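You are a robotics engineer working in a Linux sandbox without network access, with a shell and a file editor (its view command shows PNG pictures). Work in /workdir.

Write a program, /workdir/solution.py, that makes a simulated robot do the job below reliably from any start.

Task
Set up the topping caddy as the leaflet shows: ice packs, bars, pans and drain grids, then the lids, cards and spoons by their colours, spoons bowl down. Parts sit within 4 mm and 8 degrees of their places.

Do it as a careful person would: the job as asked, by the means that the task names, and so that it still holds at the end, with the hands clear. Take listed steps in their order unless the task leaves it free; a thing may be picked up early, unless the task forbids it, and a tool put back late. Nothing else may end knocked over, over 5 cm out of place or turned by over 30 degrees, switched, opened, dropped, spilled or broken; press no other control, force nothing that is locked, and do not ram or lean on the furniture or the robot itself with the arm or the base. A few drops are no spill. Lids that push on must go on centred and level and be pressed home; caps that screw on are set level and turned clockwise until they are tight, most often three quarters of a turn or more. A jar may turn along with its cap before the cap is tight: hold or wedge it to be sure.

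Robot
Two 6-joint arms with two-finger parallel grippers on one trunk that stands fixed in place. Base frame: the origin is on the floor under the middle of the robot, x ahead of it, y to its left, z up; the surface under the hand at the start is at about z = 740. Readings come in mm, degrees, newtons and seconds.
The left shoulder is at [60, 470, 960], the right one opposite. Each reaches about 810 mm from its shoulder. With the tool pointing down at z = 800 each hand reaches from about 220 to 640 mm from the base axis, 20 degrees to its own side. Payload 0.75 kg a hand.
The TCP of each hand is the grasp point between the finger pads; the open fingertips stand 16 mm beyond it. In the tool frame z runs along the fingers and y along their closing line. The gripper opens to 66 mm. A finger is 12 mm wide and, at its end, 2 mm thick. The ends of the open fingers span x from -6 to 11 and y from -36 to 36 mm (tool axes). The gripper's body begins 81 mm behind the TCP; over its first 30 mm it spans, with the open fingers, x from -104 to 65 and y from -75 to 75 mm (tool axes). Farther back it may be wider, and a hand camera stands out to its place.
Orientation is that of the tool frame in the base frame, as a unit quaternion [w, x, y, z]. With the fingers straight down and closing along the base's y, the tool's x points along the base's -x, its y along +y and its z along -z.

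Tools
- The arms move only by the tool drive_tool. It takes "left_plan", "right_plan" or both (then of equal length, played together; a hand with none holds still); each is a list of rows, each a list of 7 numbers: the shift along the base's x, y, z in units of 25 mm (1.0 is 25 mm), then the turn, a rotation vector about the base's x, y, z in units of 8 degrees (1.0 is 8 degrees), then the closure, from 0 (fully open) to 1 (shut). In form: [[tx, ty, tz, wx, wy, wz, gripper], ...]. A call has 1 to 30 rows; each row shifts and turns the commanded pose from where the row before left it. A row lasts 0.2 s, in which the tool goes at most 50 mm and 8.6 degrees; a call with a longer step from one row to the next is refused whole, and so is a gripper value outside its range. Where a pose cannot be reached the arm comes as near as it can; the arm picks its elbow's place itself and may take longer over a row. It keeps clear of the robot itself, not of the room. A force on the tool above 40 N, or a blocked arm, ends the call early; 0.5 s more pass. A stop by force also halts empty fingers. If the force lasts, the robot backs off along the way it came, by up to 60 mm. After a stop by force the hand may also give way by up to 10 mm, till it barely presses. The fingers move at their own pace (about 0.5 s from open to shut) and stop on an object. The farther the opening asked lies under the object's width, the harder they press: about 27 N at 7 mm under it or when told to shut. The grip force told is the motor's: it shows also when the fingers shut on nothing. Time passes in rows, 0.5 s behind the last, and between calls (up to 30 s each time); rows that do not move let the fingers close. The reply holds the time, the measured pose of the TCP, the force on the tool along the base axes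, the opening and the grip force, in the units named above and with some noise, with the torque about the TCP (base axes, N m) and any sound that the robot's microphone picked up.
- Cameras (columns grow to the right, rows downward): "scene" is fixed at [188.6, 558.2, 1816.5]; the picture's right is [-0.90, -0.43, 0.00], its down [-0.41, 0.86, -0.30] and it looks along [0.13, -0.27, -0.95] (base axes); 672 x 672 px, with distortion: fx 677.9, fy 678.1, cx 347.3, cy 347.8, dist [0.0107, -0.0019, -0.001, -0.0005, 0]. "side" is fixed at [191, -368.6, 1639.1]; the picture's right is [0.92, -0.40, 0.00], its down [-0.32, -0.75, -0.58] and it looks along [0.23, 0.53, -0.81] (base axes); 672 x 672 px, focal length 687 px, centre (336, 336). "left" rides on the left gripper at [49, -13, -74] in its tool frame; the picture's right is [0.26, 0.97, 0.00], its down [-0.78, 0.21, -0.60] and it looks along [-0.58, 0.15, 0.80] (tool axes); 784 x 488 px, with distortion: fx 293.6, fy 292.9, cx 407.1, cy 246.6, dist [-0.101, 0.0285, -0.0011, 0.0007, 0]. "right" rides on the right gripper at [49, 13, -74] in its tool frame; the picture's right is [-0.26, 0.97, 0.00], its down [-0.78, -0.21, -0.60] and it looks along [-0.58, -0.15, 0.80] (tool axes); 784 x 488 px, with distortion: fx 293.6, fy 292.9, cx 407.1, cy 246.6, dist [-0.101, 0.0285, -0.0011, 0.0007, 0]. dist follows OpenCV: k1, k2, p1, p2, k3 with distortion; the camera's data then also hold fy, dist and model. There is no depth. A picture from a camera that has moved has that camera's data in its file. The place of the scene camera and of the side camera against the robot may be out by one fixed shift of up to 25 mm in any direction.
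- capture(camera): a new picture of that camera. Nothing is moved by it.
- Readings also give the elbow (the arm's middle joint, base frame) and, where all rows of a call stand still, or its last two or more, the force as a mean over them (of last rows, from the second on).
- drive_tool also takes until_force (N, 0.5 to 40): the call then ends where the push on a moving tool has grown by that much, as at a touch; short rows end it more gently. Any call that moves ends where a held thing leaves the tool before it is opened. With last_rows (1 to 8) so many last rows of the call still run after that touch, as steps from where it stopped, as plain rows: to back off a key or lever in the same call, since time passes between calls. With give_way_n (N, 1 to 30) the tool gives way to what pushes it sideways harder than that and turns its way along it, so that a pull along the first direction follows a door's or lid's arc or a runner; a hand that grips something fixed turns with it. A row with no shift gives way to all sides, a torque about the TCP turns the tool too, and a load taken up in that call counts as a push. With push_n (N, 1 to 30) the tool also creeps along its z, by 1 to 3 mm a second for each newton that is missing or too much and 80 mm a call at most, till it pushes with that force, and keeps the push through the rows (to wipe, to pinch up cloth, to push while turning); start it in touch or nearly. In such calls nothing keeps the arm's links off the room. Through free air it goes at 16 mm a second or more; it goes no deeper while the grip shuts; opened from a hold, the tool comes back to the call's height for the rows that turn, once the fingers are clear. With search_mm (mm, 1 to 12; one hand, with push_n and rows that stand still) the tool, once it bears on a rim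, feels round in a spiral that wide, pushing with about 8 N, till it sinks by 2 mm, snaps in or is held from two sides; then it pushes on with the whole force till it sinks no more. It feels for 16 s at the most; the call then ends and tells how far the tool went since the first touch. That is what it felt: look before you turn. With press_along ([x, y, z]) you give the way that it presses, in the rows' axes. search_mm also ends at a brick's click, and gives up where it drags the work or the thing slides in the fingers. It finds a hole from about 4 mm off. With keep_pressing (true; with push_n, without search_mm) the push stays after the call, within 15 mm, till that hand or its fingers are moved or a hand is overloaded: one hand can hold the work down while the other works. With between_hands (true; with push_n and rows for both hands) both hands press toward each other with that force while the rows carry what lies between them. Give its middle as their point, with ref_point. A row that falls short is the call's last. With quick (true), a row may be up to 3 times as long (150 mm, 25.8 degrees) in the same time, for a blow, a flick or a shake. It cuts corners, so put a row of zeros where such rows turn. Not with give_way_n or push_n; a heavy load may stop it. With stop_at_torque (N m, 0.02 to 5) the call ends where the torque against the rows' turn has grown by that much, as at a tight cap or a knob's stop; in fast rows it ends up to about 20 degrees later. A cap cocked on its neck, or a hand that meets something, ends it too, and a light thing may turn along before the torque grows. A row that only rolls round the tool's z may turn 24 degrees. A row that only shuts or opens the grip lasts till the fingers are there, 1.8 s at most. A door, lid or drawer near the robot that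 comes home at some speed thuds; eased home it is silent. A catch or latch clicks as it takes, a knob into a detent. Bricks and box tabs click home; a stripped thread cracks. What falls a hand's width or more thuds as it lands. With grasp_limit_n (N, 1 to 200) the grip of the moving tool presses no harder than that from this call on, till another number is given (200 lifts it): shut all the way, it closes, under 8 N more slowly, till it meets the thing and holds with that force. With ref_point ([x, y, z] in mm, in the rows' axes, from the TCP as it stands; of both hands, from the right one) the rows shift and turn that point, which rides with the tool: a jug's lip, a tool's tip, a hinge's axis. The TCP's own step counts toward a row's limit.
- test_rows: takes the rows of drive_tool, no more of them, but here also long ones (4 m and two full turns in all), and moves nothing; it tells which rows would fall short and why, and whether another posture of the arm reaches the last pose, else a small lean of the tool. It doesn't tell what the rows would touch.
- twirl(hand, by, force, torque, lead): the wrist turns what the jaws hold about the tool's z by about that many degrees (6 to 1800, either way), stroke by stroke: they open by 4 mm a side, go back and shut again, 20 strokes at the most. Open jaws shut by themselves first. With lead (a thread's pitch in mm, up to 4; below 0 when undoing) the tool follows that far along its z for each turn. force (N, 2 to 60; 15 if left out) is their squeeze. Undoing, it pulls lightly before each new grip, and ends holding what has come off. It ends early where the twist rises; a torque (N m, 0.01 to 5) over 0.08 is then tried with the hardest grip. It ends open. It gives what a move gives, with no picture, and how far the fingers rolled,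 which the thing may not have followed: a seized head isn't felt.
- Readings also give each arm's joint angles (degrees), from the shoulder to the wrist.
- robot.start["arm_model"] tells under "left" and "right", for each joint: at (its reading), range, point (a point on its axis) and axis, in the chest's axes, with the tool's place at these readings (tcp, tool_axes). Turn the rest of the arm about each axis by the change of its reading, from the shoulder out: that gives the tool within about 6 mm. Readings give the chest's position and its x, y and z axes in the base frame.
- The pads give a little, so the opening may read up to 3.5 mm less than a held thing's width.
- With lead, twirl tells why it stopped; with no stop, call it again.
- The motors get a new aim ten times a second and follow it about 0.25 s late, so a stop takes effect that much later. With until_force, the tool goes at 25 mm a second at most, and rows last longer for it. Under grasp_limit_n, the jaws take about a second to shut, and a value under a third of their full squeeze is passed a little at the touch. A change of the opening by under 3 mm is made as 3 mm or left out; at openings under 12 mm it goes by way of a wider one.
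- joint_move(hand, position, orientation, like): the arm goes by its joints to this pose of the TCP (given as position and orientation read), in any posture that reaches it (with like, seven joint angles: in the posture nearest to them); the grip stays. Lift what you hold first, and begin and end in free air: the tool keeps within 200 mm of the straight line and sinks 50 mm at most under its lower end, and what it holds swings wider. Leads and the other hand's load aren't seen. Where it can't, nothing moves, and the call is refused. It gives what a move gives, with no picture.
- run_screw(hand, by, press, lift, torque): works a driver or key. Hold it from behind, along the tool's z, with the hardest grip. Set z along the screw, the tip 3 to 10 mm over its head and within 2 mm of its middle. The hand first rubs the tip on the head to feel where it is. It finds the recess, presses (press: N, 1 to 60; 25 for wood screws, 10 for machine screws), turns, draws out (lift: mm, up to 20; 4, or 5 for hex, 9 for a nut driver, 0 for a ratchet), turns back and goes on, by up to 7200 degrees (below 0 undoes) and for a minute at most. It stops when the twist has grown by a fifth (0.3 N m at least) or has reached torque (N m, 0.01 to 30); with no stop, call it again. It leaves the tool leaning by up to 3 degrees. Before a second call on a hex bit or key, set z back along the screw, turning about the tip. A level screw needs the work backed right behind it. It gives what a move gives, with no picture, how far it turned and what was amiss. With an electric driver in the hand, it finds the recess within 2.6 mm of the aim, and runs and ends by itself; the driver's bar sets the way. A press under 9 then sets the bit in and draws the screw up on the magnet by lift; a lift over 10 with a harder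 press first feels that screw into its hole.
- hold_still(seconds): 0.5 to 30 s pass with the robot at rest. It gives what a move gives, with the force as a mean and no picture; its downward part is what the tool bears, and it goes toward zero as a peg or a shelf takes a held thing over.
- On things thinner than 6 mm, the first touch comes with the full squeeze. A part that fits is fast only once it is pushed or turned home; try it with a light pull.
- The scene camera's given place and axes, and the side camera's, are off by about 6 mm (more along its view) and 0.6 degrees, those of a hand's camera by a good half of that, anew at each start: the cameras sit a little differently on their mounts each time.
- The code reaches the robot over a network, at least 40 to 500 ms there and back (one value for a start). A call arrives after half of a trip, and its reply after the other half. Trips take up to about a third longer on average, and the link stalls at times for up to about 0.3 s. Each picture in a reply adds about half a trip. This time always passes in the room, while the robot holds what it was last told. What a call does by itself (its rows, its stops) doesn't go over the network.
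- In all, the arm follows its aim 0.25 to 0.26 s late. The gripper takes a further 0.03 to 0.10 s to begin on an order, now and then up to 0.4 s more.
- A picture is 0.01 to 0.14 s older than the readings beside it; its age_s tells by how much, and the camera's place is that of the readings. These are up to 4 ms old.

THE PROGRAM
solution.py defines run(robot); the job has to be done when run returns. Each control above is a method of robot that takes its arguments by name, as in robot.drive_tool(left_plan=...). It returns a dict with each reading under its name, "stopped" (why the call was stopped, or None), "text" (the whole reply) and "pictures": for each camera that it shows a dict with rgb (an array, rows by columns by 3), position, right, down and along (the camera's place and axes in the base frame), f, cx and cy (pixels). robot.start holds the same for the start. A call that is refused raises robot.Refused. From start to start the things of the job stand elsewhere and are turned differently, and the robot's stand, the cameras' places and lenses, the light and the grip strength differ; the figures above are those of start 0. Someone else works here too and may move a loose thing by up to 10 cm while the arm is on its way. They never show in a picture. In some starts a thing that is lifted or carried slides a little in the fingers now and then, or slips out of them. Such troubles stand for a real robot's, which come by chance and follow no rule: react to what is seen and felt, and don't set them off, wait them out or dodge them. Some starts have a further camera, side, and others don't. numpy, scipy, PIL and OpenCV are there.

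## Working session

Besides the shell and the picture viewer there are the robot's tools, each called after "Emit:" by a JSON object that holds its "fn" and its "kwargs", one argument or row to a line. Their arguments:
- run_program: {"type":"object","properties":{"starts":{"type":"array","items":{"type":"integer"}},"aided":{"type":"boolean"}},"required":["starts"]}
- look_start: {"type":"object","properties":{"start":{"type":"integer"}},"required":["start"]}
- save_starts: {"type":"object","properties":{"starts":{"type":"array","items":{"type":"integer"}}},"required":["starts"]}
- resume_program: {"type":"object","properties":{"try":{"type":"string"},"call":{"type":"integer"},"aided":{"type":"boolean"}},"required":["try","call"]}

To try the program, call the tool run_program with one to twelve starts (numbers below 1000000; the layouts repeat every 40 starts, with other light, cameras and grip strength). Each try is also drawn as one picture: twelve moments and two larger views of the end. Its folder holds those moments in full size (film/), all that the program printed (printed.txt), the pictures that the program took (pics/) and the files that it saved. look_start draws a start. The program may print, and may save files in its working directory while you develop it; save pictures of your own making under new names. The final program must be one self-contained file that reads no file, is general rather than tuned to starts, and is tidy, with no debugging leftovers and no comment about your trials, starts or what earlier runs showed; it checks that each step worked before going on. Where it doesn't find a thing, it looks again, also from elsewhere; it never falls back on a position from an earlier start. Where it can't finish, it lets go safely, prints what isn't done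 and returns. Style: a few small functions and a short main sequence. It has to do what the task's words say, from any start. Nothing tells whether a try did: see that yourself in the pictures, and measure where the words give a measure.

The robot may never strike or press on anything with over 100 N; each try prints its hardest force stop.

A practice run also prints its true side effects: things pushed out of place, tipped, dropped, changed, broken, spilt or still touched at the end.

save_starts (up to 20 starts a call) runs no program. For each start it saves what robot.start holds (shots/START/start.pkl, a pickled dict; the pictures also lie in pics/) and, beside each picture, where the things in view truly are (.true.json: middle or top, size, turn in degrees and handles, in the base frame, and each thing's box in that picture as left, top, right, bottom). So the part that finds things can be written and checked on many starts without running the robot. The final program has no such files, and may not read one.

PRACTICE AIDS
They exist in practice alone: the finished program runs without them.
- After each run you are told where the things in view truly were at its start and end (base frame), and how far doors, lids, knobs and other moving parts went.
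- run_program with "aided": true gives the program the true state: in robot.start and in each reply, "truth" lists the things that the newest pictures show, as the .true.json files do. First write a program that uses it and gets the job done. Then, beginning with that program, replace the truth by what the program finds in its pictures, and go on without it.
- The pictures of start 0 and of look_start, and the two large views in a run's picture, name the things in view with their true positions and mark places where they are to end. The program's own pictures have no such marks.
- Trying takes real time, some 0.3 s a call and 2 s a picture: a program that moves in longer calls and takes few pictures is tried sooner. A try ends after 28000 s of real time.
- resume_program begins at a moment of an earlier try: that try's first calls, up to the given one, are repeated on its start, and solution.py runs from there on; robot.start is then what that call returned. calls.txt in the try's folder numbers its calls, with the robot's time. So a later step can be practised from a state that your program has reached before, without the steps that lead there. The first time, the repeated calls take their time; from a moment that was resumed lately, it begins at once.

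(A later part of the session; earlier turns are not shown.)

```bash
cd /workdir; cat src/c_vision.py src/d_arm.py
```

```text
# ---------------------------------------------------------------- pictures

CHANNELS = {"red": [0], "green": [1], "blue": [2], "yellow": [0, 1]}
RANDOM = np.random.default_rng(0)


def camera_pose(data):
    return pose(data["position"], squared_up([data["right"], data["down"], data["along"]]))


def tint(rgb, colour):
    """How strongly each pixel has a colour, whatever its brightness."""
    high = rgb[..., CHANNELS[colour]].min(-1)
    low = np.delete(rgb, CHANNELS[colour], -1).max(-1)
    return (high - low) / (high + low + 60) - (0.1 if colour == "yellow" else 0)


def slopes(image):
    return [cv2.Sobel(image, -1, *order, scale=1 / 8) for order in ((1, 0), (0, 1))]


def edge_tensor(rgb):
    """Products xx, xy and yy of the brightness slopes, relative to the local brightness."""
    light = cv2.GaussianBlur(rgb, (0, 0), 4) + 30
    x, y = (slope / light for slope in slopes(cv2.GaussianBlur(rgb, (0, 0), 0.8)))
    return np.dstack([(x * x).mean(2), (x * y).mean(2), (y * y).mean(2)])


def sample(image, pixels, how=cv2.INTER_LINEAR):
    return cv2.remap(image, pixels.astype(np.float32), None, how, borderMode=cv2.BORDER_REPLICATE)


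class View:
    """A picture, the pose of its camera and the pixels that the fingers leave clear."""

    def __init__(self, data, place, fingers=()):
        self.data, self.place = data, place
        self.rgb = data["rgb"][..., :3].astype(np.float32)
        self.clear = np.zeros(self.rgb.shape[:2], np.uint8)
        self.clear[3:-3, 3:-3] = 1
        self.layers = {}
        if len(fingers):
            self.clear &= ~self.covered(fingers)

    def seen_from(self, place):
        """The same picture, with its camera's pose given in another frame."""
        view = object.__new__(View)
        view.__dict__.update(self.__dict__, place=place)
        return view

    def covered(self, pieces):
        """The pixels behind convex pieces that are given in the camera's axes."""
        mask = np.zeros_like(self.clear)
        for piece in pieces:
            pairs = np.array(list(itertools.combinations(piece, 2)))
            share = np.linspace(0, 1, 12)[:, None, None]
            points = (pairs[:, 0] * share + pairs[:, 1] * (1 - share)).reshape(-1, 3)
            points = points[points[:, 2] > 3]
            hull = cv2.convexHull((points[:, :2] / points[:, 2:]).astype(np.float32))[:, 0]
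            rim = np.vstack([np.linspace(a, b, 20) for a, b in zip(hull, np.roll(hull, -1, 0))])
            cv2.fillPoly(mask, [self.project(np.c_[rim, np.ones(len(rim))]).astype(np.int32)], 1)
        return cv2.dilate(mask, np.ones((9, 9), np.uint8))

    def project(self, points):
        """Pixels of points that are given in the camera's axes."""
        depth = np.maximum(points[..., 2], 1e-3)
        x, y = points[..., 0] / depth, points[..., 1] / depth
        k1, k2, p1, p2, k3 = self.data.get("dist", np.zeros(5))
        r = np.minimum(x * x + y * y, 3.5)
        scale = 1 + r * (k1 + r * (k2 + r * k3))
        u = x * scale + 2 * p1 * x * y + p2 * (r + 2 * x * x)
        v = y * scale + 2 * p2 * x * y + p1 * (r + 2 * y * y)
        u, v = self.data["f"] * u, self.data.get("fy", self.data["f"]) * v
        return np.clip(np.stack([u + self.data["cx"], v + self.data["cy"]], -1), -9000, 9000)

    def pixels(self, points):
        return self.project(carry(invert(self.place), points))

    def shows(self, pixels):
        height, width = self.clear.shape
        spot = np.clip(np.rint(pixels), 0, (width - 1, height - 1)).astype(int)
        return self.clear[spot[..., 1], spot[..., 0]] > 0

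    def layer(self, colour):
        """The slopes of a colour, or without one the edge tensor, and their noise level."""
        if colour not in self.layers:
            if colour:
                layer = np.dstack(slopes(cv2.GaussianBlur(tint(self.rgb, colour), (0, 0), 0.9)))
                self.layers[colour] = layer, 0.015
            else:
                layer = edge_tensor(self.rgb)
                noise = np.sqrt(np.median((layer[..., 0] + layer[..., 2])[self.clear > 0]))
                self.layers[colour] = layer, 1.6 * noise + 0.002
        return self.layers[colour]

    def edges_near(self, pixels, normals, reach, colour):
        """Where edges cross the normals through some pixels: their distances and weights."""
        layer, noise = self.layer(colour)
        steps = np.arange(-reach - 1, reach + 1.1, 1.0 if reach > 8 else 0.5)
        x, y = normals[:, :1], normals[:, 1:]
        track = pixels[:, None] + steps[:, None] * normals[:, None]
        aside = 1.5 * np.hstack([-y, x])[:, None]
        values = sum(sample(layer, track + k * aside, cv2.INTER_CUBIC) for k in (-1, 0, 1)) / 3
        if colour:
            across = -(values[..., 0] * x + values[..., 1] * y)
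            whole = np.hypot(values[..., 0], values[..., 1])
        else:
            across = values[..., 0] * x * x + 2 * values[..., 1] * x * y + values[..., 2] * y * y
            across, whole = np.sqrt(abs(across)), np.sqrt(abs(values[..., 0] + values[..., 2]))
        before, here, after = across[:, :-2], across[:, 1:-1], across[:, 2:]
        peak = (here > before) & (here >= after) & (here > noise) & (here > 0.9 * whole[:, 1:-1])
        weight = peak * self.shows(track[:, 1:-1]) * here / (abs(here) + 2 * noise)
        nudge = 0.5 * (before - after) / np.minimum(before - 2 * here + after, -1e-9)
        where = steps[1:-1] + np.clip(nudge, -0.5, 0.5) * (steps[1] - steps[0])
        best = np.argsort(-weight, 1)[:, :2 + int(reach // 5)]
        return np.take_along_axis(where, best, 1), np.take_along_axis(weight, best, 1)


# ---------------------------------------------------------------- fitting a shape to pictures

def hidden(points, eye, blocks, margin):
    """Whether boxes, grown by a margin, stand between points and the eye."""
    rays = (eye - points)[:, None] + 1e-9
    a = (blocks[:, 0] - margin - points[:, None]) / rays
    b = (blocks[:, 1] + margin - points[:, None]) / rays
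    enter, leave = np.minimum(a, b).max(2), np.maximum(a, b).min(2)
    return ((enter < leave) & (leave > 1e-3) & (enter < 1)).any(1)


def outline(hulls, in_camera):
    """Samples of the outline of convex pieces, running clockwise in the picture."""
    def flat(points):
        points = carry(in_camera, points)
        return points[:, :2] / np.maximum(points[:, 2:], 1)

    rims = [hull[cv2.convexHull(flat(hull).astype(np.float32), returnPoints=False)[:, 0]]
            for hull in hulls]
    samples = []
    for rim in rims:
        ends = np.roll(rim, -1, 0)
        run = np.r_[0, np.cumsum(np.linalg.norm(flat(ends) - flat(rim), axis=1))]
        spots = np.linspace(0, run[-1], int(np.clip(run[-1] * 80, 40, 160)), endpoint=False)
        side = np.searchsorted(run, spots, "right") - 1
        share = (spots - run[side]) / (run[side + 1] - run[side])
        edge = np.hstack([rim[side] + share[:, None] * (ends - rim)[side], unit(ends - rim)[side]])
        for other in (flat(other) for other in rims if other is not rim):
            along, to = np.roll(other, -1, 0) - other, flat(edge[:, :3])[:, None] - other
            edge = edge[(along[:, 0] * to[..., 1] < along[:, 1] * to[..., 0]).any(1)]
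        samples.append(edge)
    return np.vstack(samples)


def visible_edges(shape, place, view, others):
    """The points of a shape's edges that a view should show, with their pixels and normals."""
    eye = view.place[:3, 3]
    if shape.hulls:
        edges = outline(shape.hulls, invert(view.place) @ place)
    else:
        edges = shape.edges
        edges = edges[~hidden(edges[:, :3], carry(invert(place), eye), shape.blocks, -0.4)]
    points = carry(place, edges[:, :3])
    pixels = view.pixels(points)
    along = view.pixels(carry(place, edges[:, :3] + 0.1 * edges[:, 3:])) - pixels
    keep = view.shows(pixels) & (carry(invert(view.place), points)[:, 2] > 20)
    keep &= np.linalg.norm(along, axis=1) > (0 if shape.hulls else 0.03)
    for other in others:
        back = invert(other.place)
        local, local_eye = carry(back, points), carry(back, eye)
        near = np.flatnonzero(keep & hidden(local, local_eye, other.shape.bounds[None], 1))
        keep[near] = ~hidden(local[near], local_eye, other.shape.blocks, 0.5)
    along = unit(along[keep])
    return points[keep], pixels[keep], np.c_[along[:, 1], -along[:, 0]]


def edge_gains(view, points, pixels, normals, frame):
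    """How far each edge point moves along its normal as the shape shifts and turns in a frame."""
    pull = np.stack([((view.pixels(points + 0.05 * axis) - pixels) * normals).sum(1) / 0.05
                     for axis in frame[:3, :3].T], 1)
    return np.hstack([pull, np.radians(np.cross(carry(invert(frame), points), pull))])


@dataclass
class Fit:
    place: np.ndarray
    support: float = 0.0            # the share of the expected edges that the pictures show
    count: int = 0                  # how many edge points were expected
    certainty: np.ndarray = None    # the pose's information matrix, from the pictures alone


def settle(twists, gains, where, weight, spread, blurs):
    """Draws each of many pose guesses onto the edges near it; gives the best and its certainty."""
    pairs = (gains[:, :, None] * gains[:, None]).reshape(-1, 36)
    for blur in blurs:
        miss = where - (twists @ gains.T)[..., None]
        near = weight / (1 + (miss / blur) ** 2) ** 2
        total = near.sum(2) + 1e-9
        trust = total / (total + 0.3) / (2 * max(blur, 1) ** 2)
        goal = (near * where).sum(2) / total
        certainty = (trust @ pairs).reshape(-1, 6, 6)
        twists = np.linalg.solve(certainty + np.diag(spread ** -2), ((trust * goal) @ gains)[..., None])[..., 0]
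    best = np.argmax(near.max(2).sum(1) - 0.01 * len(gains) * ((twists / spread) ** 2).sum(1))
    return twists[best], certainty[best]


def fit(thing, views, guess, spread, others=(), frame=None):
    """Fits a thing to views. Its guessed pose may be off by spread, along and about a frame."""
    frame = guess if frame is None else frame
    spread, twist = np.array(spread, float), np.zeros(6)
    result = Fit(guess)
    for share, tries in ((1.0, 120), (0.35, 40), (0.05, 1), (0.0, 1)):
        seen = [(view, *visible_edges(thing.shape, result.place, view, others)) for view in views]
        seen = [entry for entry in seen if len(entry[1])]
        if sum(len(entry[1]) for entry in seen) < 12:
            return Fit(guess)
        gains = np.vstack([edge_gains(*entry, frame) for entry in seen])
        blur = share * np.percentile(np.linalg.norm(gains * spread, axis=1), 80)
        reach = np.clip(np.ceil(2.5 * blur), 4, 45)
        where, weight = map(np.vstack, zip(*(view.edges_near(pixels, normals, reach, thing.colour)
                                             for view, _, pixels, normals in seen)))
        some = slice(None, None, 1 + len(gains) // 300 if tries > 1 else 1)
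        twists = twist + share * spread * RANDOM.normal(size=(tries, 6)) * (np.arange(tries) > 0)[:, None]
        blurs = np.geomspace(np.clip(blur / 2, 1.2, 6), 1, 7)
        twist, certainty = settle(twists, gains[some], (where + (gains @ twist)[:, None])[some],
                                  weight[some], spread, blurs)
        found = ((abs(where) < 1.3) & (weight > 0)).any(1)
        result = Fit(frame @ from_twist(twist) @ invert(frame) @ guess, found.mean(), len(found), certainty)
    return result


# ---------------------------------------------------------------- searching the table

CELL = 2


def level_grid(area, height, step):
    (x0, x1), (y0, y1) = area
    x, y = np.meshgrid(np.arange(x0, x1, step), np.arange(y0, y1, step))
    return np.dstack([x, y, np.full(x.shape, height)])


def top_view(views, area, height, colour):
    """What the views show on a level plane: a colour's share, or edges as doubled directions."""
    total = count = 0
    for view in views:
        points = level_grid(area, height, CELL if colour else CELL / 2)
        pixels = view.pixels(points)
        rays = view.place[:3, 3] - points
        weight = view.shows(pixels) * (rays[..., 2] / np.linalg.norm(rays, axis=2)) ** 4
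        if colour:
            value = np.clip(tint(sample(view.rgb, pixels), colour) / 0.1 - 0.8, 0, 1)[..., None]
        else:
            xx, xy, yy = cv2.split(cv2.blur(edge_tensor(sample(view.rgb, pixels)), (3, 3)))
            value = np.dstack([xx - yy, 2 * xy]) / (xx + yy + (2.5 * view.layer(None)[1]) ** 2)[..., None]
        total, count = total + value * weight[..., None], count + weight
    result = (total / (count[..., None] + 0.02)).astype(np.float32)
    return result if colour else result[::2, ::2]


def search(thing, views, area, ground, most):
    """The likeliest poses of a thing that lies flat in an area of the table."""
    marks, margin = thing.shape.marks, int(np.linalg.norm(thing.shape.marks[:, :2], axis=1).max() / CELL) + 2
    wide = np.array(area) + np.array([-margin, margin]) * CELL
    levels = {z: top_view(views, wide, ground + z, thing.colour) for z in np.unique(marks[:, 2])}
    rows, columns = np.array(next(iter(levels.values())).shape[:2]) - 2 * margin
    best, best_yaw = np.full((rows, columns), -1, np.float32), np.zeros((rows, columns))
    for yaw in np.arange(0, 360 / len(thing.shape.turns), min(6, 110 / margin)):
        spots = margin + np.rint(carry(turned(z=yaw), marks[:, :3])[:, :2] / CELL).astype(int)
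        score, layers = np.zeros((rows, columns), np.float32), {}
        for (column, row), mark in zip(spots, marks):
            key = mark[2], round(mark[3], 3) if thing.colour else round(np.degrees(np.arctan2(mark[4], mark[3])) % 180)
            if key not in layers:
                if thing.colour:
                    layers[key] = levels[key[0]][..., 0] * key[1]
                else:
                    double = np.radians(2 * (key[1] + yaw))
                    layer = levels[key[0]] @ -np.float32([np.cos(double), np.sin(double)])
                    layers[key] = cv2.dilate(layer, np.ones((2, 2), np.uint8)) / len(marks)
            score += layers[key][row:row + rows, column:column + columns]
        best_yaw[score > best], best = yaw, np.maximum(best, score)
    peaks = np.argwhere((best == cv2.dilate(best, np.ones((9, 9), np.uint8))) & (best > 0.1))
    peaks = sorted(map(tuple, peaks), key=lambda peak: -best[peak])[:most]
    return [(best[row, column], pose((area[0][0] + CELL * column, area[1][0] + CELL * row, ground),
                                     (0, 0, best_yaw[row, column]))) for row, column in peaks]


# ---------------------------------------------------------------- the arms

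UPPER_ARM, FOREARM, HAND, SHOULDER_BEND = 305.94, 300.0, 200.0, 11.31
LOWEST, HIGHEST = np.array([-100, -60, 22, -150, 14, -172]), np.array([100, 69, 150, 150, 122, 172])
FULL_GAP = 66.0
DOWN = turned(y=180)


class Trouble(Exception):
    """A step did not go as it should."""


def reading_pose(reply, side):
    w, *axis = reply[side + "_orientation"]
    angle = np.degrees(2 * np.arctan2(np.linalg.norm(axis), w))
    return pose(reply[side + "_position"], angle * unit(np.array(axis)))


def strain(joints):
    """How awkward postures are: endless beyond the joints' limits."""
    spare = np.minimum(joints - LOWEST, HIGHEST - joints)
    cost = 3 * np.exp(-spare / (5, 2, 5, 20, 8, 6)).sum(-1) + (joints[..., 5] / 200) ** 2
    return np.where((spare > 0).all(-1), cost, np.inf)


def backed(tool, distance):
    return tool @ pose((0, 0, -distance))


class Arm:
    """One arm with its gripper and camera. Joints are as read; poses are the true ones."""

    def __init__(self, robot, side):
        self.robot, self.side = robot, side
        model, chest = robot.start["arm_model"][side], np.round(robot.start["chest position"])
        self.shoulder = chest + model["point"][1]
        self.error = np.zeros(6)        # true joint angles less the readings
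        self.flange = pose()            # where the fingers truly sit on the wrist
        self.aim = pose(chest + model["tcp"], squared_up(model["tool_axes"]))    # the robot's command
        self.nominal_mount = invert(self.aim) @ camera_pose(robot.start["pictures"][side])
        self.mount = self.nominal_mount
        self.push = np.zeros(6)         # which way each joint was last driven
        self.opening = FULL_GAP
        self.held = None                # the thing in the fingers, placed in tool axes
        self.read(robot.start)
        self.sag = -self.lead(self.joints, 0)

    def read(self, reply):
        self.joints = self.inverse(reading_pose(reply, self.side))
        self.gap = reply[self.side + "_finger_gap"]

    def forward(self, joints):
        heading = rotation((0, 0, joints[0]))
        upper = heading @ rotation((0, joints[1] + SHOULDER_BEND, 0))
        fore = heading @ rotation((0, joints[1] + joints[2], 0))
        tool = fore @ rotation((0, 0, joints[3])) @ rotation((0, joints[4], 0)) @ rotation((0, 0, joints[5]))
        return pose(self.shoulder + UPPER_ARM * upper[:, 2] + FOREARM * fore[:, 2] + HAND * tool[:, 2], tool)

    def inverse(self, places):
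        x, y, z = np.moveaxis(places[..., :3, 3] - HAND * places[..., :3, 2] - self.shoulder, -1, 0)
        span = np.sqrt(x * x + y * y + z * z)
        heading, slope = np.arctan2(y, x), np.arctan2(np.hypot(x, y), z)
        upper, fore = (np.arccos(np.clip((a * a + span * span - b * b) / (2 * a * span), -1, 1))
                       for a, b in ((UPPER_ARM, FOREARM), (FOREARM, UPPER_ARM)))
        side = np.stack([-np.sin(heading), np.cos(heading), 0 * heading], -1)
        along = np.sin(slope + fore)[..., None] * np.cross(side, UP) + np.cos(slope + fore)[..., None] * UP
        rest = np.stack([np.cross(side, along), side, along], -2) @ places[..., :3, :3]
        angles = [heading, slope - upper, upper + fore, np.arctan2(rest[..., 1, 2], rest[..., 0, 2]),
                  np.arccos(np.clip(rest[..., 2, 2], -1, 1)), np.arctan2(rest[..., 2, 1], -rest[..., 2, 0])]
        return np.degrees(np.stack(angles, -1)) + (0, -SHOULDER_BEND, SHOULDER_BEND, 0, 0, 0)

    def tool(self, joints=None):
        return self.forward((self.joints if joints is None else joints) + self.error) @ self.flange

    def joints_for(self, tools):
        return self.inverse(tools @ invert(self.flange)) - self.error

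    def nearest_joints(self, tool):
        """Joints for a pose; one that is too far away is drawn in toward the shoulder."""
        inward = unit((self.shoulder - tool[:3, 3]) * (1, 1, 0))
        joints = self.joints_for(np.array([pose(inward * step) @ tool for step in np.arange(0, 120, 0.5)]))
        within = (joints[:, 2] > LOWEST[2] - 2) & (joints[:, 1] < HIGHEST[1] + 0.5)
        return np.clip(joints[np.argmax(within)], LOWEST - 2, HIGHEST + 2)

    def over(self, heading, radius, height, lean=0.0):
        """A pose that points down, placed by its bearing and distance from the shoulder."""
        return pose((*self.shoulder[:2], TABLE + height), (0, 0, heading)) @ pose((radius, 0, 0), (0, 180 - lean, 0))

    def look(self):
        data = self.robot.capture(camera=self.side)["pictures"][self.side]
        self.joints = self.inverse(camera_pose(data) @ invert(self.nominal_mount))
        fingers = [carry(invert(self.mount), finger)
                   for piece in FINGER_PIECES for finger in both_fingers(piece, self.gap)]
        return View(data, self.tool() @ self.mount, fingers)

    @staticmethod
    def lead(joints, push):
        """How far a command must run ahead of the joints, against their weight and friction."""
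        upper, fore = np.sin(np.radians([joints[1] + SHOULDER_BEND, joints[1] + joints[2]]))
        weight = np.array([0, -0.8 * upper - 0.4 * fore, -0.6 * fore, 0, 0, 0])
        return weight + 0.75 * push * np.array([0.15, 0.4 + 0.45 * upper, 0.33, 0.17, 0.17, 0.17])

    def drive(self, aims, openings):
        """Sends the command through some poses, one row each."""
        rows = []
        for aim, opening in zip(aims, openings):
            step = np.r_[aim[:3, 3] - self.aim[:3, 3], to_twist(aim @ invert(self.aim))[3:]]
            parts = int(max(np.linalg.norm(step[:3]) / 49, np.linalg.norm(step[3:]) / 8.4)) + 1
            rows += [[*map(float, step / parts / (25, 25, 25, 8, 8, 8)), float(1 - opening / FULL_GAP)]] * parts
            self.aim, self.opening = aim, opening
        for first in range(0, len(rows), 30):
            reply = self.robot.drive_tool(**{self.side + "_plan": rows[first:first + 30]})
            self.read(reply)
            if reply["stopped"]:
                self.push = np.zeros(6)
                self.aim = self.forward(self.joints + self.sag + self.lead(self.joints, 0))
                raise Trouble(f"the {self.side} arm was stopped: {reply['stopped']}")

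    def grip(self, opening):
        self.drive([self.aim] * 3, [opening] * 3)

    def follow(self, path, speed=35, first=None, then=None, free=True):
        """Moves along joint angles at some mm a row, with the fingers set first or afterwards.

        In free air, what the joints fall short by is learned for the next move.
        """
        path = np.vstack([self.joints, path])
        tools = [self.forward(joints) for joints in path]
        steps = np.array([offset(a, b) for a, b in zip(tools, tools[1:])]).reshape(-1, 2, 3)
        run = np.r_[0, np.cumsum((np.linalg.norm(steps, axis=2) / (speed, 7.5)).max(1) + 1e-6)]
        pace = np.r_[0.3, 0.7, np.ones(int(run[-1])), 0.7, 0.3] if run[-1] > 0.5 else np.array([0.6, 0.4])
        rows = np.stack([np.interp(np.cumsum(pace) / pace.sum() * run[-1], run, column) for column in path.T], 1)
        aims, last = [self.aim] * (2 if first is not None else 0), self.joints
        for joints in rows:
            moved = abs(joints - last) > 0.03
            self.push, last = np.where(moved, np.sign(joints - last), self.push), np.where(moved, joints, last)
            aims.append(self.forward(joints + self.sag + self.lead(joints, self.push)))
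        openings = [self.opening if first is None else first] * (len(aims) + 1) + [then] * (2 if then else 0)
        self.drive(aims + aims[-1:] * 3, openings)
        if free:
            self.sag = self.sag + np.clip(path[-1] - self.joints, -1.5, 1.5)

    def line_to(self, tool, start=None):
        """Joints along the straight way to a pose."""
        start = self.tool() if start is None else start
        way = offset(start, tool)
        shares = np.linspace(0, 1, 2 + int(np.linalg.norm(way[:3]) / 8))[1:]
        return np.array([self.nearest_joints(start @ from_twist(share * way)) for share in shares])

    def slide(self, tool, speed=18, **options):
        self.follow(self.line_to(tool), speed, **options)

    def miss(self, tool, points):
        """How far points that ride on the tool are from where a pose puts them: sideways, and up."""
        misses = carry(self.tool(), points) - carry(tool, points)
        return np.linalg.norm(misses[:, :2], axis=1).max(), misses[:, 2].mean()

    def settle(self, tool, points, within):
        """Goes to a pose and corrects until the points are within some mm of it."""
        for _ in range(5):
            self.slide(tool)
            aside, above = self.miss(tool, points)
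            if aside < within and abs(above) < 2 * within:
                break


# ---------------------------------------------------------------- calibration

LIKELY_ERRORS = np.array([1.5, 0.6, 0.6, 4, 2, 4, 0.8, 0.8, 0.8, 0.3, 0.3, 0.3])


def find_mount(arm):
    """Finds where the hand's camera sits from how it sees the fingers."""
    view = View(arm.look().data, arm.nominal_mount)
    found = fit(Thing(fingers_shape(arm.gap)), [view], pose(), (3, 3, 3, 0.4, 0.4, 0.4), frame=view.place)
    if found.support > 0.55:
        arm.mount = invert(found.place) @ arm.nominal_mount
    return found.support > 0.55


def solve_errors(arms, sightings, caddy):
    """Sets the arms' joint errors and the caddy's place so that all sightings of it agree."""
    floor = np.diag([0.2, 0.2, 0.3, 0.05, 0.05, 0.04]) ** 2
    weights = [np.linalg.cholesky(np.linalg.inv(3 * np.linalg.inv(certainty) + floor)).T
               for *_, certainty in sightings]

    def misfit(values):
        caddy.place = pose((*values[:2], TABLE), (0, 0, values[2]))
        for arm, own in zip(arms, values[3:].reshape(-1, 12) * LIKELY_ERRORS):
            arm.error, arm.flange = own[:6], from_twist(own[6:])
        return np.concatenate([weight @ offset(arm.tool(joints) @ arm.mount @ in_camera, caddy.place)
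                               for weight, (arm, joints, in_camera, _) in zip(weights, sightings)] + [values[3:]])

    values = np.r_[caddy.place[:2, 3], yaw_of(caddy.place), np.zeros(12 * len(arms))]
    for _ in range(6):
        now = misfit(values)
        gains = np.stack([misfit(values + 0.01 * step) - now for step in np.eye(len(values))], 1) / 0.01
        trust = np.ones(len(now)) if _ < 2 else 1 / np.sqrt(1 + (now / 3) ** 2)
        values -= np.linalg.lstsq(gains * trust[:, None], now * trust, rcond=None)[0]
    return np.sqrt((misfit(values)[:6 * len(sightings)].reshape(-1, 6) ** 2).mean(1))
```

```bash
cd /workdir; cat src/e_table.py src/f_plan.py
```

```text
# ---------------------------------------------------------------- what stands on the table

MAP_CORNER, MAP_SIZE = np.array([0, -800]), (1700, 1000)
PAD = pose((2.6, 0, 11))    # the middle of the pads, in tool axes


def outline_points(vertices, step):
    """Points along all the lines between some vertices."""
    lines = [line(a, b, step)[:, :3] for a, b in itertools.combinations(vertices, 2)]
    return np.vstack([vertices, *lines])


FINGER_POINTS = np.vstack([outline_points(FINGER_PIECES[0], 12), *FINGER_PIECES[1:]])
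BODY_POINTS = np.array([(x, y, -81) for x in np.linspace(-104, 65, 9) for y in np.linspace(-75, 75, 9)
                        if abs(x) < 45 or abs(y) < 40]
                       + [(x, y, z) for x in (35, 65) for y in (-30, 0, 30) for z in (-66, -111)]
                       + [(-104, y, -150) for y in (-40, 0, 40)])


def hand_points(gap, held=None):
    """Points on a gripper and on what it holds, in tool axes."""
    points = [*both_fingers(FINGER_POINTS, gap), BODY_POINTS]
    if held:
        points.append(carry(held.place, outline_points(corners(held.shape.bounds), 15)))
    return np.vstack(points)


def heights_at(relief, points):
    cells = np.clip(np.rint(points[..., :2] - MAP_CORNER), 0, (MAP_SIZE[1] - 1, MAP_SIZE[0] - 1)).astype(int)
    return relief[cells[..., 1], cells[..., 0]]


def clearance(relief, tools, points):
    """How far above the relief points stay that ride on a tool, or on each of many."""
    points = points @ np.swapaxes(tools[..., :3, :3], -1, -2) + tools[..., None, :3, 3]
    return (points[..., 2] - heights_at(relief, points)).min(-1)


def levelled(place, height):
    return pose((*place[:2, 3], height), (0, 0, yaw_of(place)))


def overlap(a, b):
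    """The share of the smaller thing's footprint that lies on the other's."""
    def footprint(thing):
        return cv2.convexHull(carry(thing.place, corners(thing.shape.bounds))[:, :2].astype(np.float32))
    a, b = footprint(a), footprint(b)
    return cv2.intersectConvexConvex(a, b)[0] / min(cv2.contourArea(a), cv2.contourArea(b))


class Table:
    """The things whose places are known."""

    def __init__(self):
        self.caddy = Thing(CADDY)
        self.things = [self.caddy]

    def placed(self, but=None):
        return [thing for thing in self.things if thing.place is not None and thing is not but]

    def of_kind(self, shape, colour=None):
        return [thing for thing in self.things if thing.shape is shape and thing.colour == colour]

    def in_caddy(self, thing):
        middle = carry(invert(self.caddy.place) @ thing.place, thing.shape.bounds.mean(0))
        return thing.shape is not TRAY and (abs(middle - CADDY.bounds.mean(0))[:2] < (122, 101)).all()

    def move_caddy(self, place):
        """Takes a new pose for the caddy and all that is in it."""
        change = place @ invert(self.caddy.place)
        for thing in [thing for thing in self.placed() if self.in_caddy(thing)]:
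            thing.place = change @ thing.place

    def extent(self):
        """The part of the table that the trays and the caddy span: rows x and y."""
        points = np.vstack([carry(thing.place, corners(thing.shape.bounds))
                            for thing in self.placed() if thing.shape in (TRAY, CADDY)])
        return np.array([points.min(0), points.max(0)]).T[:2]

    def relief(self, margin=0, but=None):
        """The height of the highest thing within a margin of each square mm."""
        relief = np.full(MAP_SIZE, TABLE, np.float32)
        blocks = [carry(thing.place, corners(block)) for thing in self.placed(but) for block in thing.shape.blocks]
        for block in sorted(blocks, key=lambda block: block[:, 2].max()):
            hull = cv2.convexHull(np.rint(16 * (block[:, :2] - MAP_CORNER)).astype(np.int32))
            cv2.fillConvexPoly(relief, hull, float(block[:, 2].max()), shift=4)
        if self.of_kind(TRAY):    # the leaflet leans back behind the trays
            beyond = MAP_CORNER[0] + np.arange(MAP_SIZE[1]) - self.extent()[0, 1] - 25
            np.maximum(relief, TABLE + 2.5 * beyond.astype(np.float32), out=relief)
        else:
            np.maximum(relief, TABLE + 90, out=relief)
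        return cv2.dilate(relief, np.ones((2 * margin + 1,) * 2, np.uint8)) if margin else relief


def route(table, arm, goal):
    """Joints that lead up, across and down to a posture, clear of all that is known."""
    relief, points = np.maximum(table.relief(15), TABLE + 40), hand_points(max(arm.gap, arm.opening), arm.held)
    start, end = arm.tool(), arm.tool(goal)
    for level in min(start[2, 3], end[2, 3]) + np.arange(0, 300, 15):
        up, down = (arm.line_to(raised(tool, max(level - tool[2, 3], 0)), tool) for tool in (start, end))
        across = np.linspace(up[-1], down[-1], 3 + int(abs(up[-1] - down[-1]).max() / 3))
        if min(clearance(relief, arm.tool(joints), points) for joints in across) > 20:
            break
    return np.vstack([up, across, down[::-1], goal])


def travel(table, arm, goal, **options):
    arm.follow(route(table, arm, goal), **options)


def park(table, arm):
    goal = arm.joints_for(arm.over(np.sign(arm.shoulder[1]) * 10, 280, 240))
    if abs(goal - arm.joints).max() > 8:
        travel(table, arm, goal)


def viewpoint(table, arm, target, distance, lean=0, roll=0, spin=0):
    """A posture, as near as can be to the one asked, whose camera has a point in clear view."""
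    relief, points = table.relief(15), hand_points(FULL_GAP, arm.held)
    heading = np.degrees(np.arctan2(*(target - arm.shoulder)[1::-1]))
    ray = arm.mount[:3, :3] @ unit(np.array([0, -0.35, 1]))
    options = itertools.product(range(-20, 61, 5), range(0, 300, 25), (1, 0.5, 0))
    for tilt, extra, share in sorted(options, key=lambda o: abs(o[0] - lean) + 0.2 * o[1] - 30 * o[2]):
        tool = turned(z=heading) @ turned(share * roll, -tilt) @ turned(z=share * spin) @ DOWN
        tool[:3, 3] = target - carry(tool, arm.mount[:3, 3] + (distance + extra) * ray)
        joints = arm.joints_for(tool)
        if strain(joints) < 2.5 and clearance(relief, tool, points) > 25:
            return joints
    raise Trouble(f"the {arm.side} hand cannot look at {target.round()}")


# ---------------------------------------------------------------- grasps and places

@dataclass(eq=False)
class Grasp:
    held: np.ndarray            # the tool in the thing's axes once the jaws have squared it up
    width: float
    cost: float = 0.0
    tools: np.ndarray = None    # the tool, more or less askew, as the fingers shut
    skews: np.ndarray = None    # what each of these costs

    @property
    def opening(self):
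        return min(self.width + 11, FULL_GAP)


def grasps(pinches, width, shifts=(0,), most_lean=40, rolls=(0,), twists=(0,)):
    """Ways to pinch a thing. A pinch has z along the fingers and y along their closing line.

    Shifts go toward the camera's side, so that it sees the thing's end; the first is the best.
    """
    skews = list(itertools.product(rolls, twists))
    turns = np.array([turned(z=twist) @ turned(x=roll) for roll, twist in skews])
    found, costs = [], (np.array(skews) ** 2).sum(1) / 50
    for pinch, flip, shift, lean in itertools.product(pinches, (0, 180), shifts, range(-most_lean, most_lean + 1, 5)):
        middle, tip = pinch @ turned(z=flip) @ pose((shift, 0, 0)), turned(y=lean) @ invert(PAD)
        cost = (lean / 25) ** 2 + abs(shift - shifts[0]) / 15
        found.append(Grasp(middle @ tip, width, cost, middle @ turns @ tip, costs))
    return found


def across_x(*point):
    return pose(point, (0, 0, 90)) @ DOWN


def across_y(*point):
    return pose(point) @ DOWN


SOME = (0, -6, 6, -12, 12)
GRASPS = {
    ICE: grasps([across_x(0, 0, 12)], 50, (6, -12, 22, -30, 34), 45, SOME, (0, -10, 10, -20, 20)),
    BAR: grasps([across_x(0, 0, 8.5)], 12, (18, 5, 30, 42, 54), 40),
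    PAN: grasps([across_y(0, side * 56.15, 47.3) for side in (-1, 1)], 2.7, (0,), 30, SOME),
    GRID: grasps([across_y(0, 0, 19)], 5, (0,), 35, SOME, (0, -10, 10)),
    LID: grasps([across_x(0, 0, 21)], 12, (11, 0, -11), 50, SOME),
    CARD: grasps([across_y(0, 0, 30)], 3, (0, -15, 15), 55, (*SOME, -18, 18)),
    SPOON: grasps([across_x(0, -5, 6.5)], 12, (0,), 35)}
SPOON_END = pose((0, 50, 5), (90, 0, 0))
END_GRASPS = grasps([SPOON_END], 5, most_lean=65) + grasps([SPOON_END @ turned(z=90)], 12, most_lean=65)


@dataclass(eq=False)
class Goal:
    """Where a thing is let go of. It gets there down a way of some depth."""
    place: np.ndarray
    depth: float = 5.0
    way: np.ndarray = field(default_factory=UP.copy)
    cost: float = 0.0


@dataclass(eq=False)
class Slot:
    """A place in the caddy, and the thing that has been chosen for it."""
    shape: Shape
    lane: float
    seat: np.ndarray
    depth: float
    colour: str = None
    pan: "Slot" = None      # the slot of the pan that it goes in or on
    thing: Thing = None

    def place(self, table):
        return table.caddy.place @ pose((self.lane, 0, 0)) @ self.seat

    def error(self, table):
        """How far the middle of the thing is from its place, and how it is turned."""
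        middle, place = pose(self.shape.bounds.mean(0)), self.place(table)
        return min((offset(place @ middle, self.thing.place @ turned(z=turn) @ middle) for turn in self.shape.turns),
                   key=lambda error: abs(error[5]))

    def goals(self, table):
        """The ways in. A card keeps its words to the front, and may go in leaning."""
        place = self.place(table)
        if self.pan and self.pan.thing:
            place = place @ from_twist(self.pan.error(table) * (1, 1, 0, 0, 0, 1) * (1 if self.shape is LID else 0.6))
        if self.shape is not CARD:
            return [Goal(place @ turned(z=turn), self.depth) for turn in self.shape.turns]
        leaning = [(place @ pose((0, 0, 8 + high / 2), (lean, 0, 0)) @ pose((0, 0, high / 2 - 8)), high, lean)
                   for lean, high in ((0, 0), (6, 0), (-6, 0), (12, 8), (-12, 8), (17, 10), (-17, 10))]
        return [Goal(goal, self.depth - high, goal[:3, 2], abs(lean) / 4) for goal, high, lean in leaning]


def all_slots():
    """The leaflet's steps, in their order."""
    upright = pose((0, 74.1, 74.5), (90, 0, 0)) @ pose((0, 0, -4.5))
    pans = [Slot(PAN, lane, pose((0, 0, 34)), 36) for lane in LANES.values()]
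    return [[Slot(ICE, lane, pose((0, 0, 12)), 58, "blue") for lane in (-50, 50)],
            [Slot(BAR, lane, pose((0, 0, 58)), 12) for lane in (-38, 38)],
            pans,
            [Slot(GRID, pan.lane, pose((0, 0, 37)), 47, None, pan) for pan in pans],
            [Slot(LID, pan.lane, pose((0, 0, 76)), 8, colour, pan) for colour, pan in zip(LANES, pans)],
            [Slot(CARD, lane, pose((0, -96.1, 12)), 14, colour) for colour, lane in LANES.items()],
            [Slot(SPOON, lane, upright, 58, colour) for colour, lane in LANES.items()]]


def resting_places(table, thing):
    """Poses where a thing would lie level and firm, clear of all that stands higher."""
    relief, half = table.relief(but=thing), thing.shape.bounds[1, :2]
    highest, firm = cv2.dilate(relief, np.ones((9, 9), np.uint8)), cv2.erode(relief, np.ones((4, 4), np.uint8))
    floor = level_grid(np.c_[-half, half + 1], 0, 3).reshape(-1, 3)
    angles = np.radians(np.arange(0, 360, 45))
    sides = (floor[:, :2] / half) @ [np.cos(angles), np.sin(angles)] > 0.45
    middles, area, places = level_grid(table.extent(), 0, 10).reshape(-1, 3), table.extent(), []
    for yaw in range(0, 180, 15):
        points = middles[:, None] + carry(turned(z=yaw), floor)
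        top = heights_at(highest, points).max(1)
        rests = ((heights_at(firm, points) > top[:, None] - 1.2) @ sides).all(1) & (points[..., 0] > area[0, 0]).all(1)
        places += [pose((x, y, z), (0, 0, yaw + turn)) for (x, y, _), z in zip(middles[rests], top[rests])
                   for turn in (0, 180) if z < TABLE + 90 and (x < area[0, 1] - 60)]
    return np.array(places).reshape(-1, 4, 4)


# ---------------------------------------------------------------- planning

@dataclass(eq=False)
class Offer:
    """An arm with a grasp, what it costs so far, and where it is to be used."""
    cost: float
    arm: Arm = None
    grasp: Grasp = None
    tool: np.ndarray = None     # the tool in the thing's axes as the fingers shut
    goal: Goal = None


def cheapest(offers):
    return min(offers, key=lambda offer: offer.cost, default=Offer(np.inf))


def possible(offers):
    return sorted((offer for offer in offers if np.isfinite(offer.cost)), key=lambda offer: offer.cost)


def tool_costs(relief, arm, tools, opening, lift):
    """What tool poses cost an arm that must also rise by lift and back away from them."""
    costs = strain(arm.joints_for(np.array([tools, raised(tools, lift), backed(tools, 55)]))).max(0)
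    reached = np.isfinite(costs)
    room = clearance(relief, tools[reached], hand_points(opening))
    costs[reached] += np.where(room < 0.5, np.inf, 2 / (abs(room) + 0.5))
    return costs


def ways_to_take(table, arms, thing):
    relief, offers = table.relief(), []
    for arm, grasp in itertools.product(arms, GRASPS[thing.shape]):
        costs = tool_costs(relief, arm, thing.place @ grasp.tools, grasp.opening, 20) + grasp.skews
        offers.append(Offer(costs.min() + grasp.cost, arm, grasp, grasp.tools[costs.argmin()]))
    return possible(offers)


def ways_to_seat(table, slot, offers):
    goals, thing, seated = slot.goals(table), slot.thing, []
    before, thing.place = thing.place, slot.place(table)
    relief, thing.place = table.relief(but=thing if thing.shape is CARD else None), before
    for offer in offers:
        tools = np.array([goal.place @ offer.grasp.held for goal in goals])
        costs = tool_costs(relief, offer.arm, tools, offer.grasp.opening, slot.depth + 10)
        costs += [goal.cost for goal in goals]
        seated.append(replace(offer, cost=offer.cost + costs.min(), goal=goals[costs.argmin()]))
    return possible(seated)


def relay(table, thing, givers, takers):
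    """The best way to put a thing down where a hand that can seat it may take it."""
    places, relief = resting_places(table, thing), table.relief(but=thing)
    near = [np.min([np.linalg.norm(places[:, :2, 3] - offer.arm.shoulder[:2], axis=1) for offer in offers], 0)
            for offers in (givers, takers)]
    places = places[np.maximum(*near) < 720]
    places = places[RANDOM.permutation(len(places))[:500]]
    if not len(places):
        return Offer(np.inf)
    give, take = (np.array([offer.cost + tool_costs(relief, offer.arm, places @ offer.grasp.held, offer.grasp.opening, 20)
                            for offer in offers]) for offers in (givers, takers))
    costs = give.min(0) + take.min(0) + 0.7 * (places[:, 2, 3] > TRAY_FLOOR + 2)
    best = costs.argmin()
    return replace(givers[give[:, best].argmin()], cost=costs[best], goal=Goal(places[best]))


def hands_apart(first, second):
    """How near two grippers come to each other on one thing."""
    a, b = (carry(grasp.held, hand_points(grasp.opening + 10))[::2] for grasp in (first, second))
    return np.sqrt(((a[:, None] - b) ** 2).sum(2).min())


@functools.cache
def meeting_places():
    turns = np.array([turned(z=yaw) @ turned(y=tilt) @ turned(z=spin) @ turned(x=90)
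                      for yaw in range(0, 360, 20) for tilt in (10, 30, 50, 70, 90) for spin in range(0, 360, 20)])
    return np.vstack([pose((x, y, TABLE + z)) @ turns for x in (330, 400, 470) for y in (-90, 0) for z in (110, 150, 200)])


def meeting(table, giver, taker):
    """Where one hand can hold out a thing for the other."""
    if giver.arm is taker.arm or hands_apart(giver.grasp, taker.grasp) < 25:
        return Offer(np.inf)
    relief, places = table.relief(15), meeting_places()
    costs = giver.cost + taker.cost + (places[:, 2, 3] - TABLE) / 100
    for offer in (giver, taker):
        reached = np.isfinite(costs)
        tools = places[reached] @ offer.grasp.held
        points = hand_points(30, Thing(SPOON, place=invert(offer.grasp.held)))[::3]
        costs[reached] += strain(offer.arm.joints_for(np.array([tools, backed(tools, 90)]))).max(0)
        reached = np.isfinite(costs)
        costs[reached] += np.where(clearance(relief, places[reached] @ offer.grasp.held, points) > 25, 0, np.inf)
    return replace(giver, cost=costs.min(), goal=Goal(places[costs.argmin()]))


def plan(table, arms, slot, givers):
    """How a thing goes on toward its slot: the way it goes, the offer, and who takes it over."""
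    direct = cheapest(ways_to_seat(table, slot, givers) if slot.shape is not SPOON or slot.thing.place is None else [])
    if direct.cost < 6 or not givers or slot.shape is CARD:
        return "seat", direct, None
    options = END_GRASPS if slot.shape is SPOON else GRASPS[slot.shape]
    takers = ways_to_seat(table, slot, [Offer(grasp.cost, arm, grasp) for arm in arms for grasp in options])
    if slot.shape is SPOON:
        pairs = itertools.product(givers[:4], [taker for taker in takers if taker.arm is not givers[0].arm][:4])
        offer, taker = min(((meeting(table, *pair), pair[1]) for pair in pairs),
                           key=lambda pair: pair[0].cost, default=(Offer(np.inf), None))
        return ("seat", direct, None) if direct.cost < offer.cost + 3 else ("hand over", offer, taker)
    offer = relay(table, slot.thing, givers, takers) if takers else Offer(np.inf)
    return ("seat", direct, None) if direct.cost < offer.cost + 3 else ("put down", offer, None)
```

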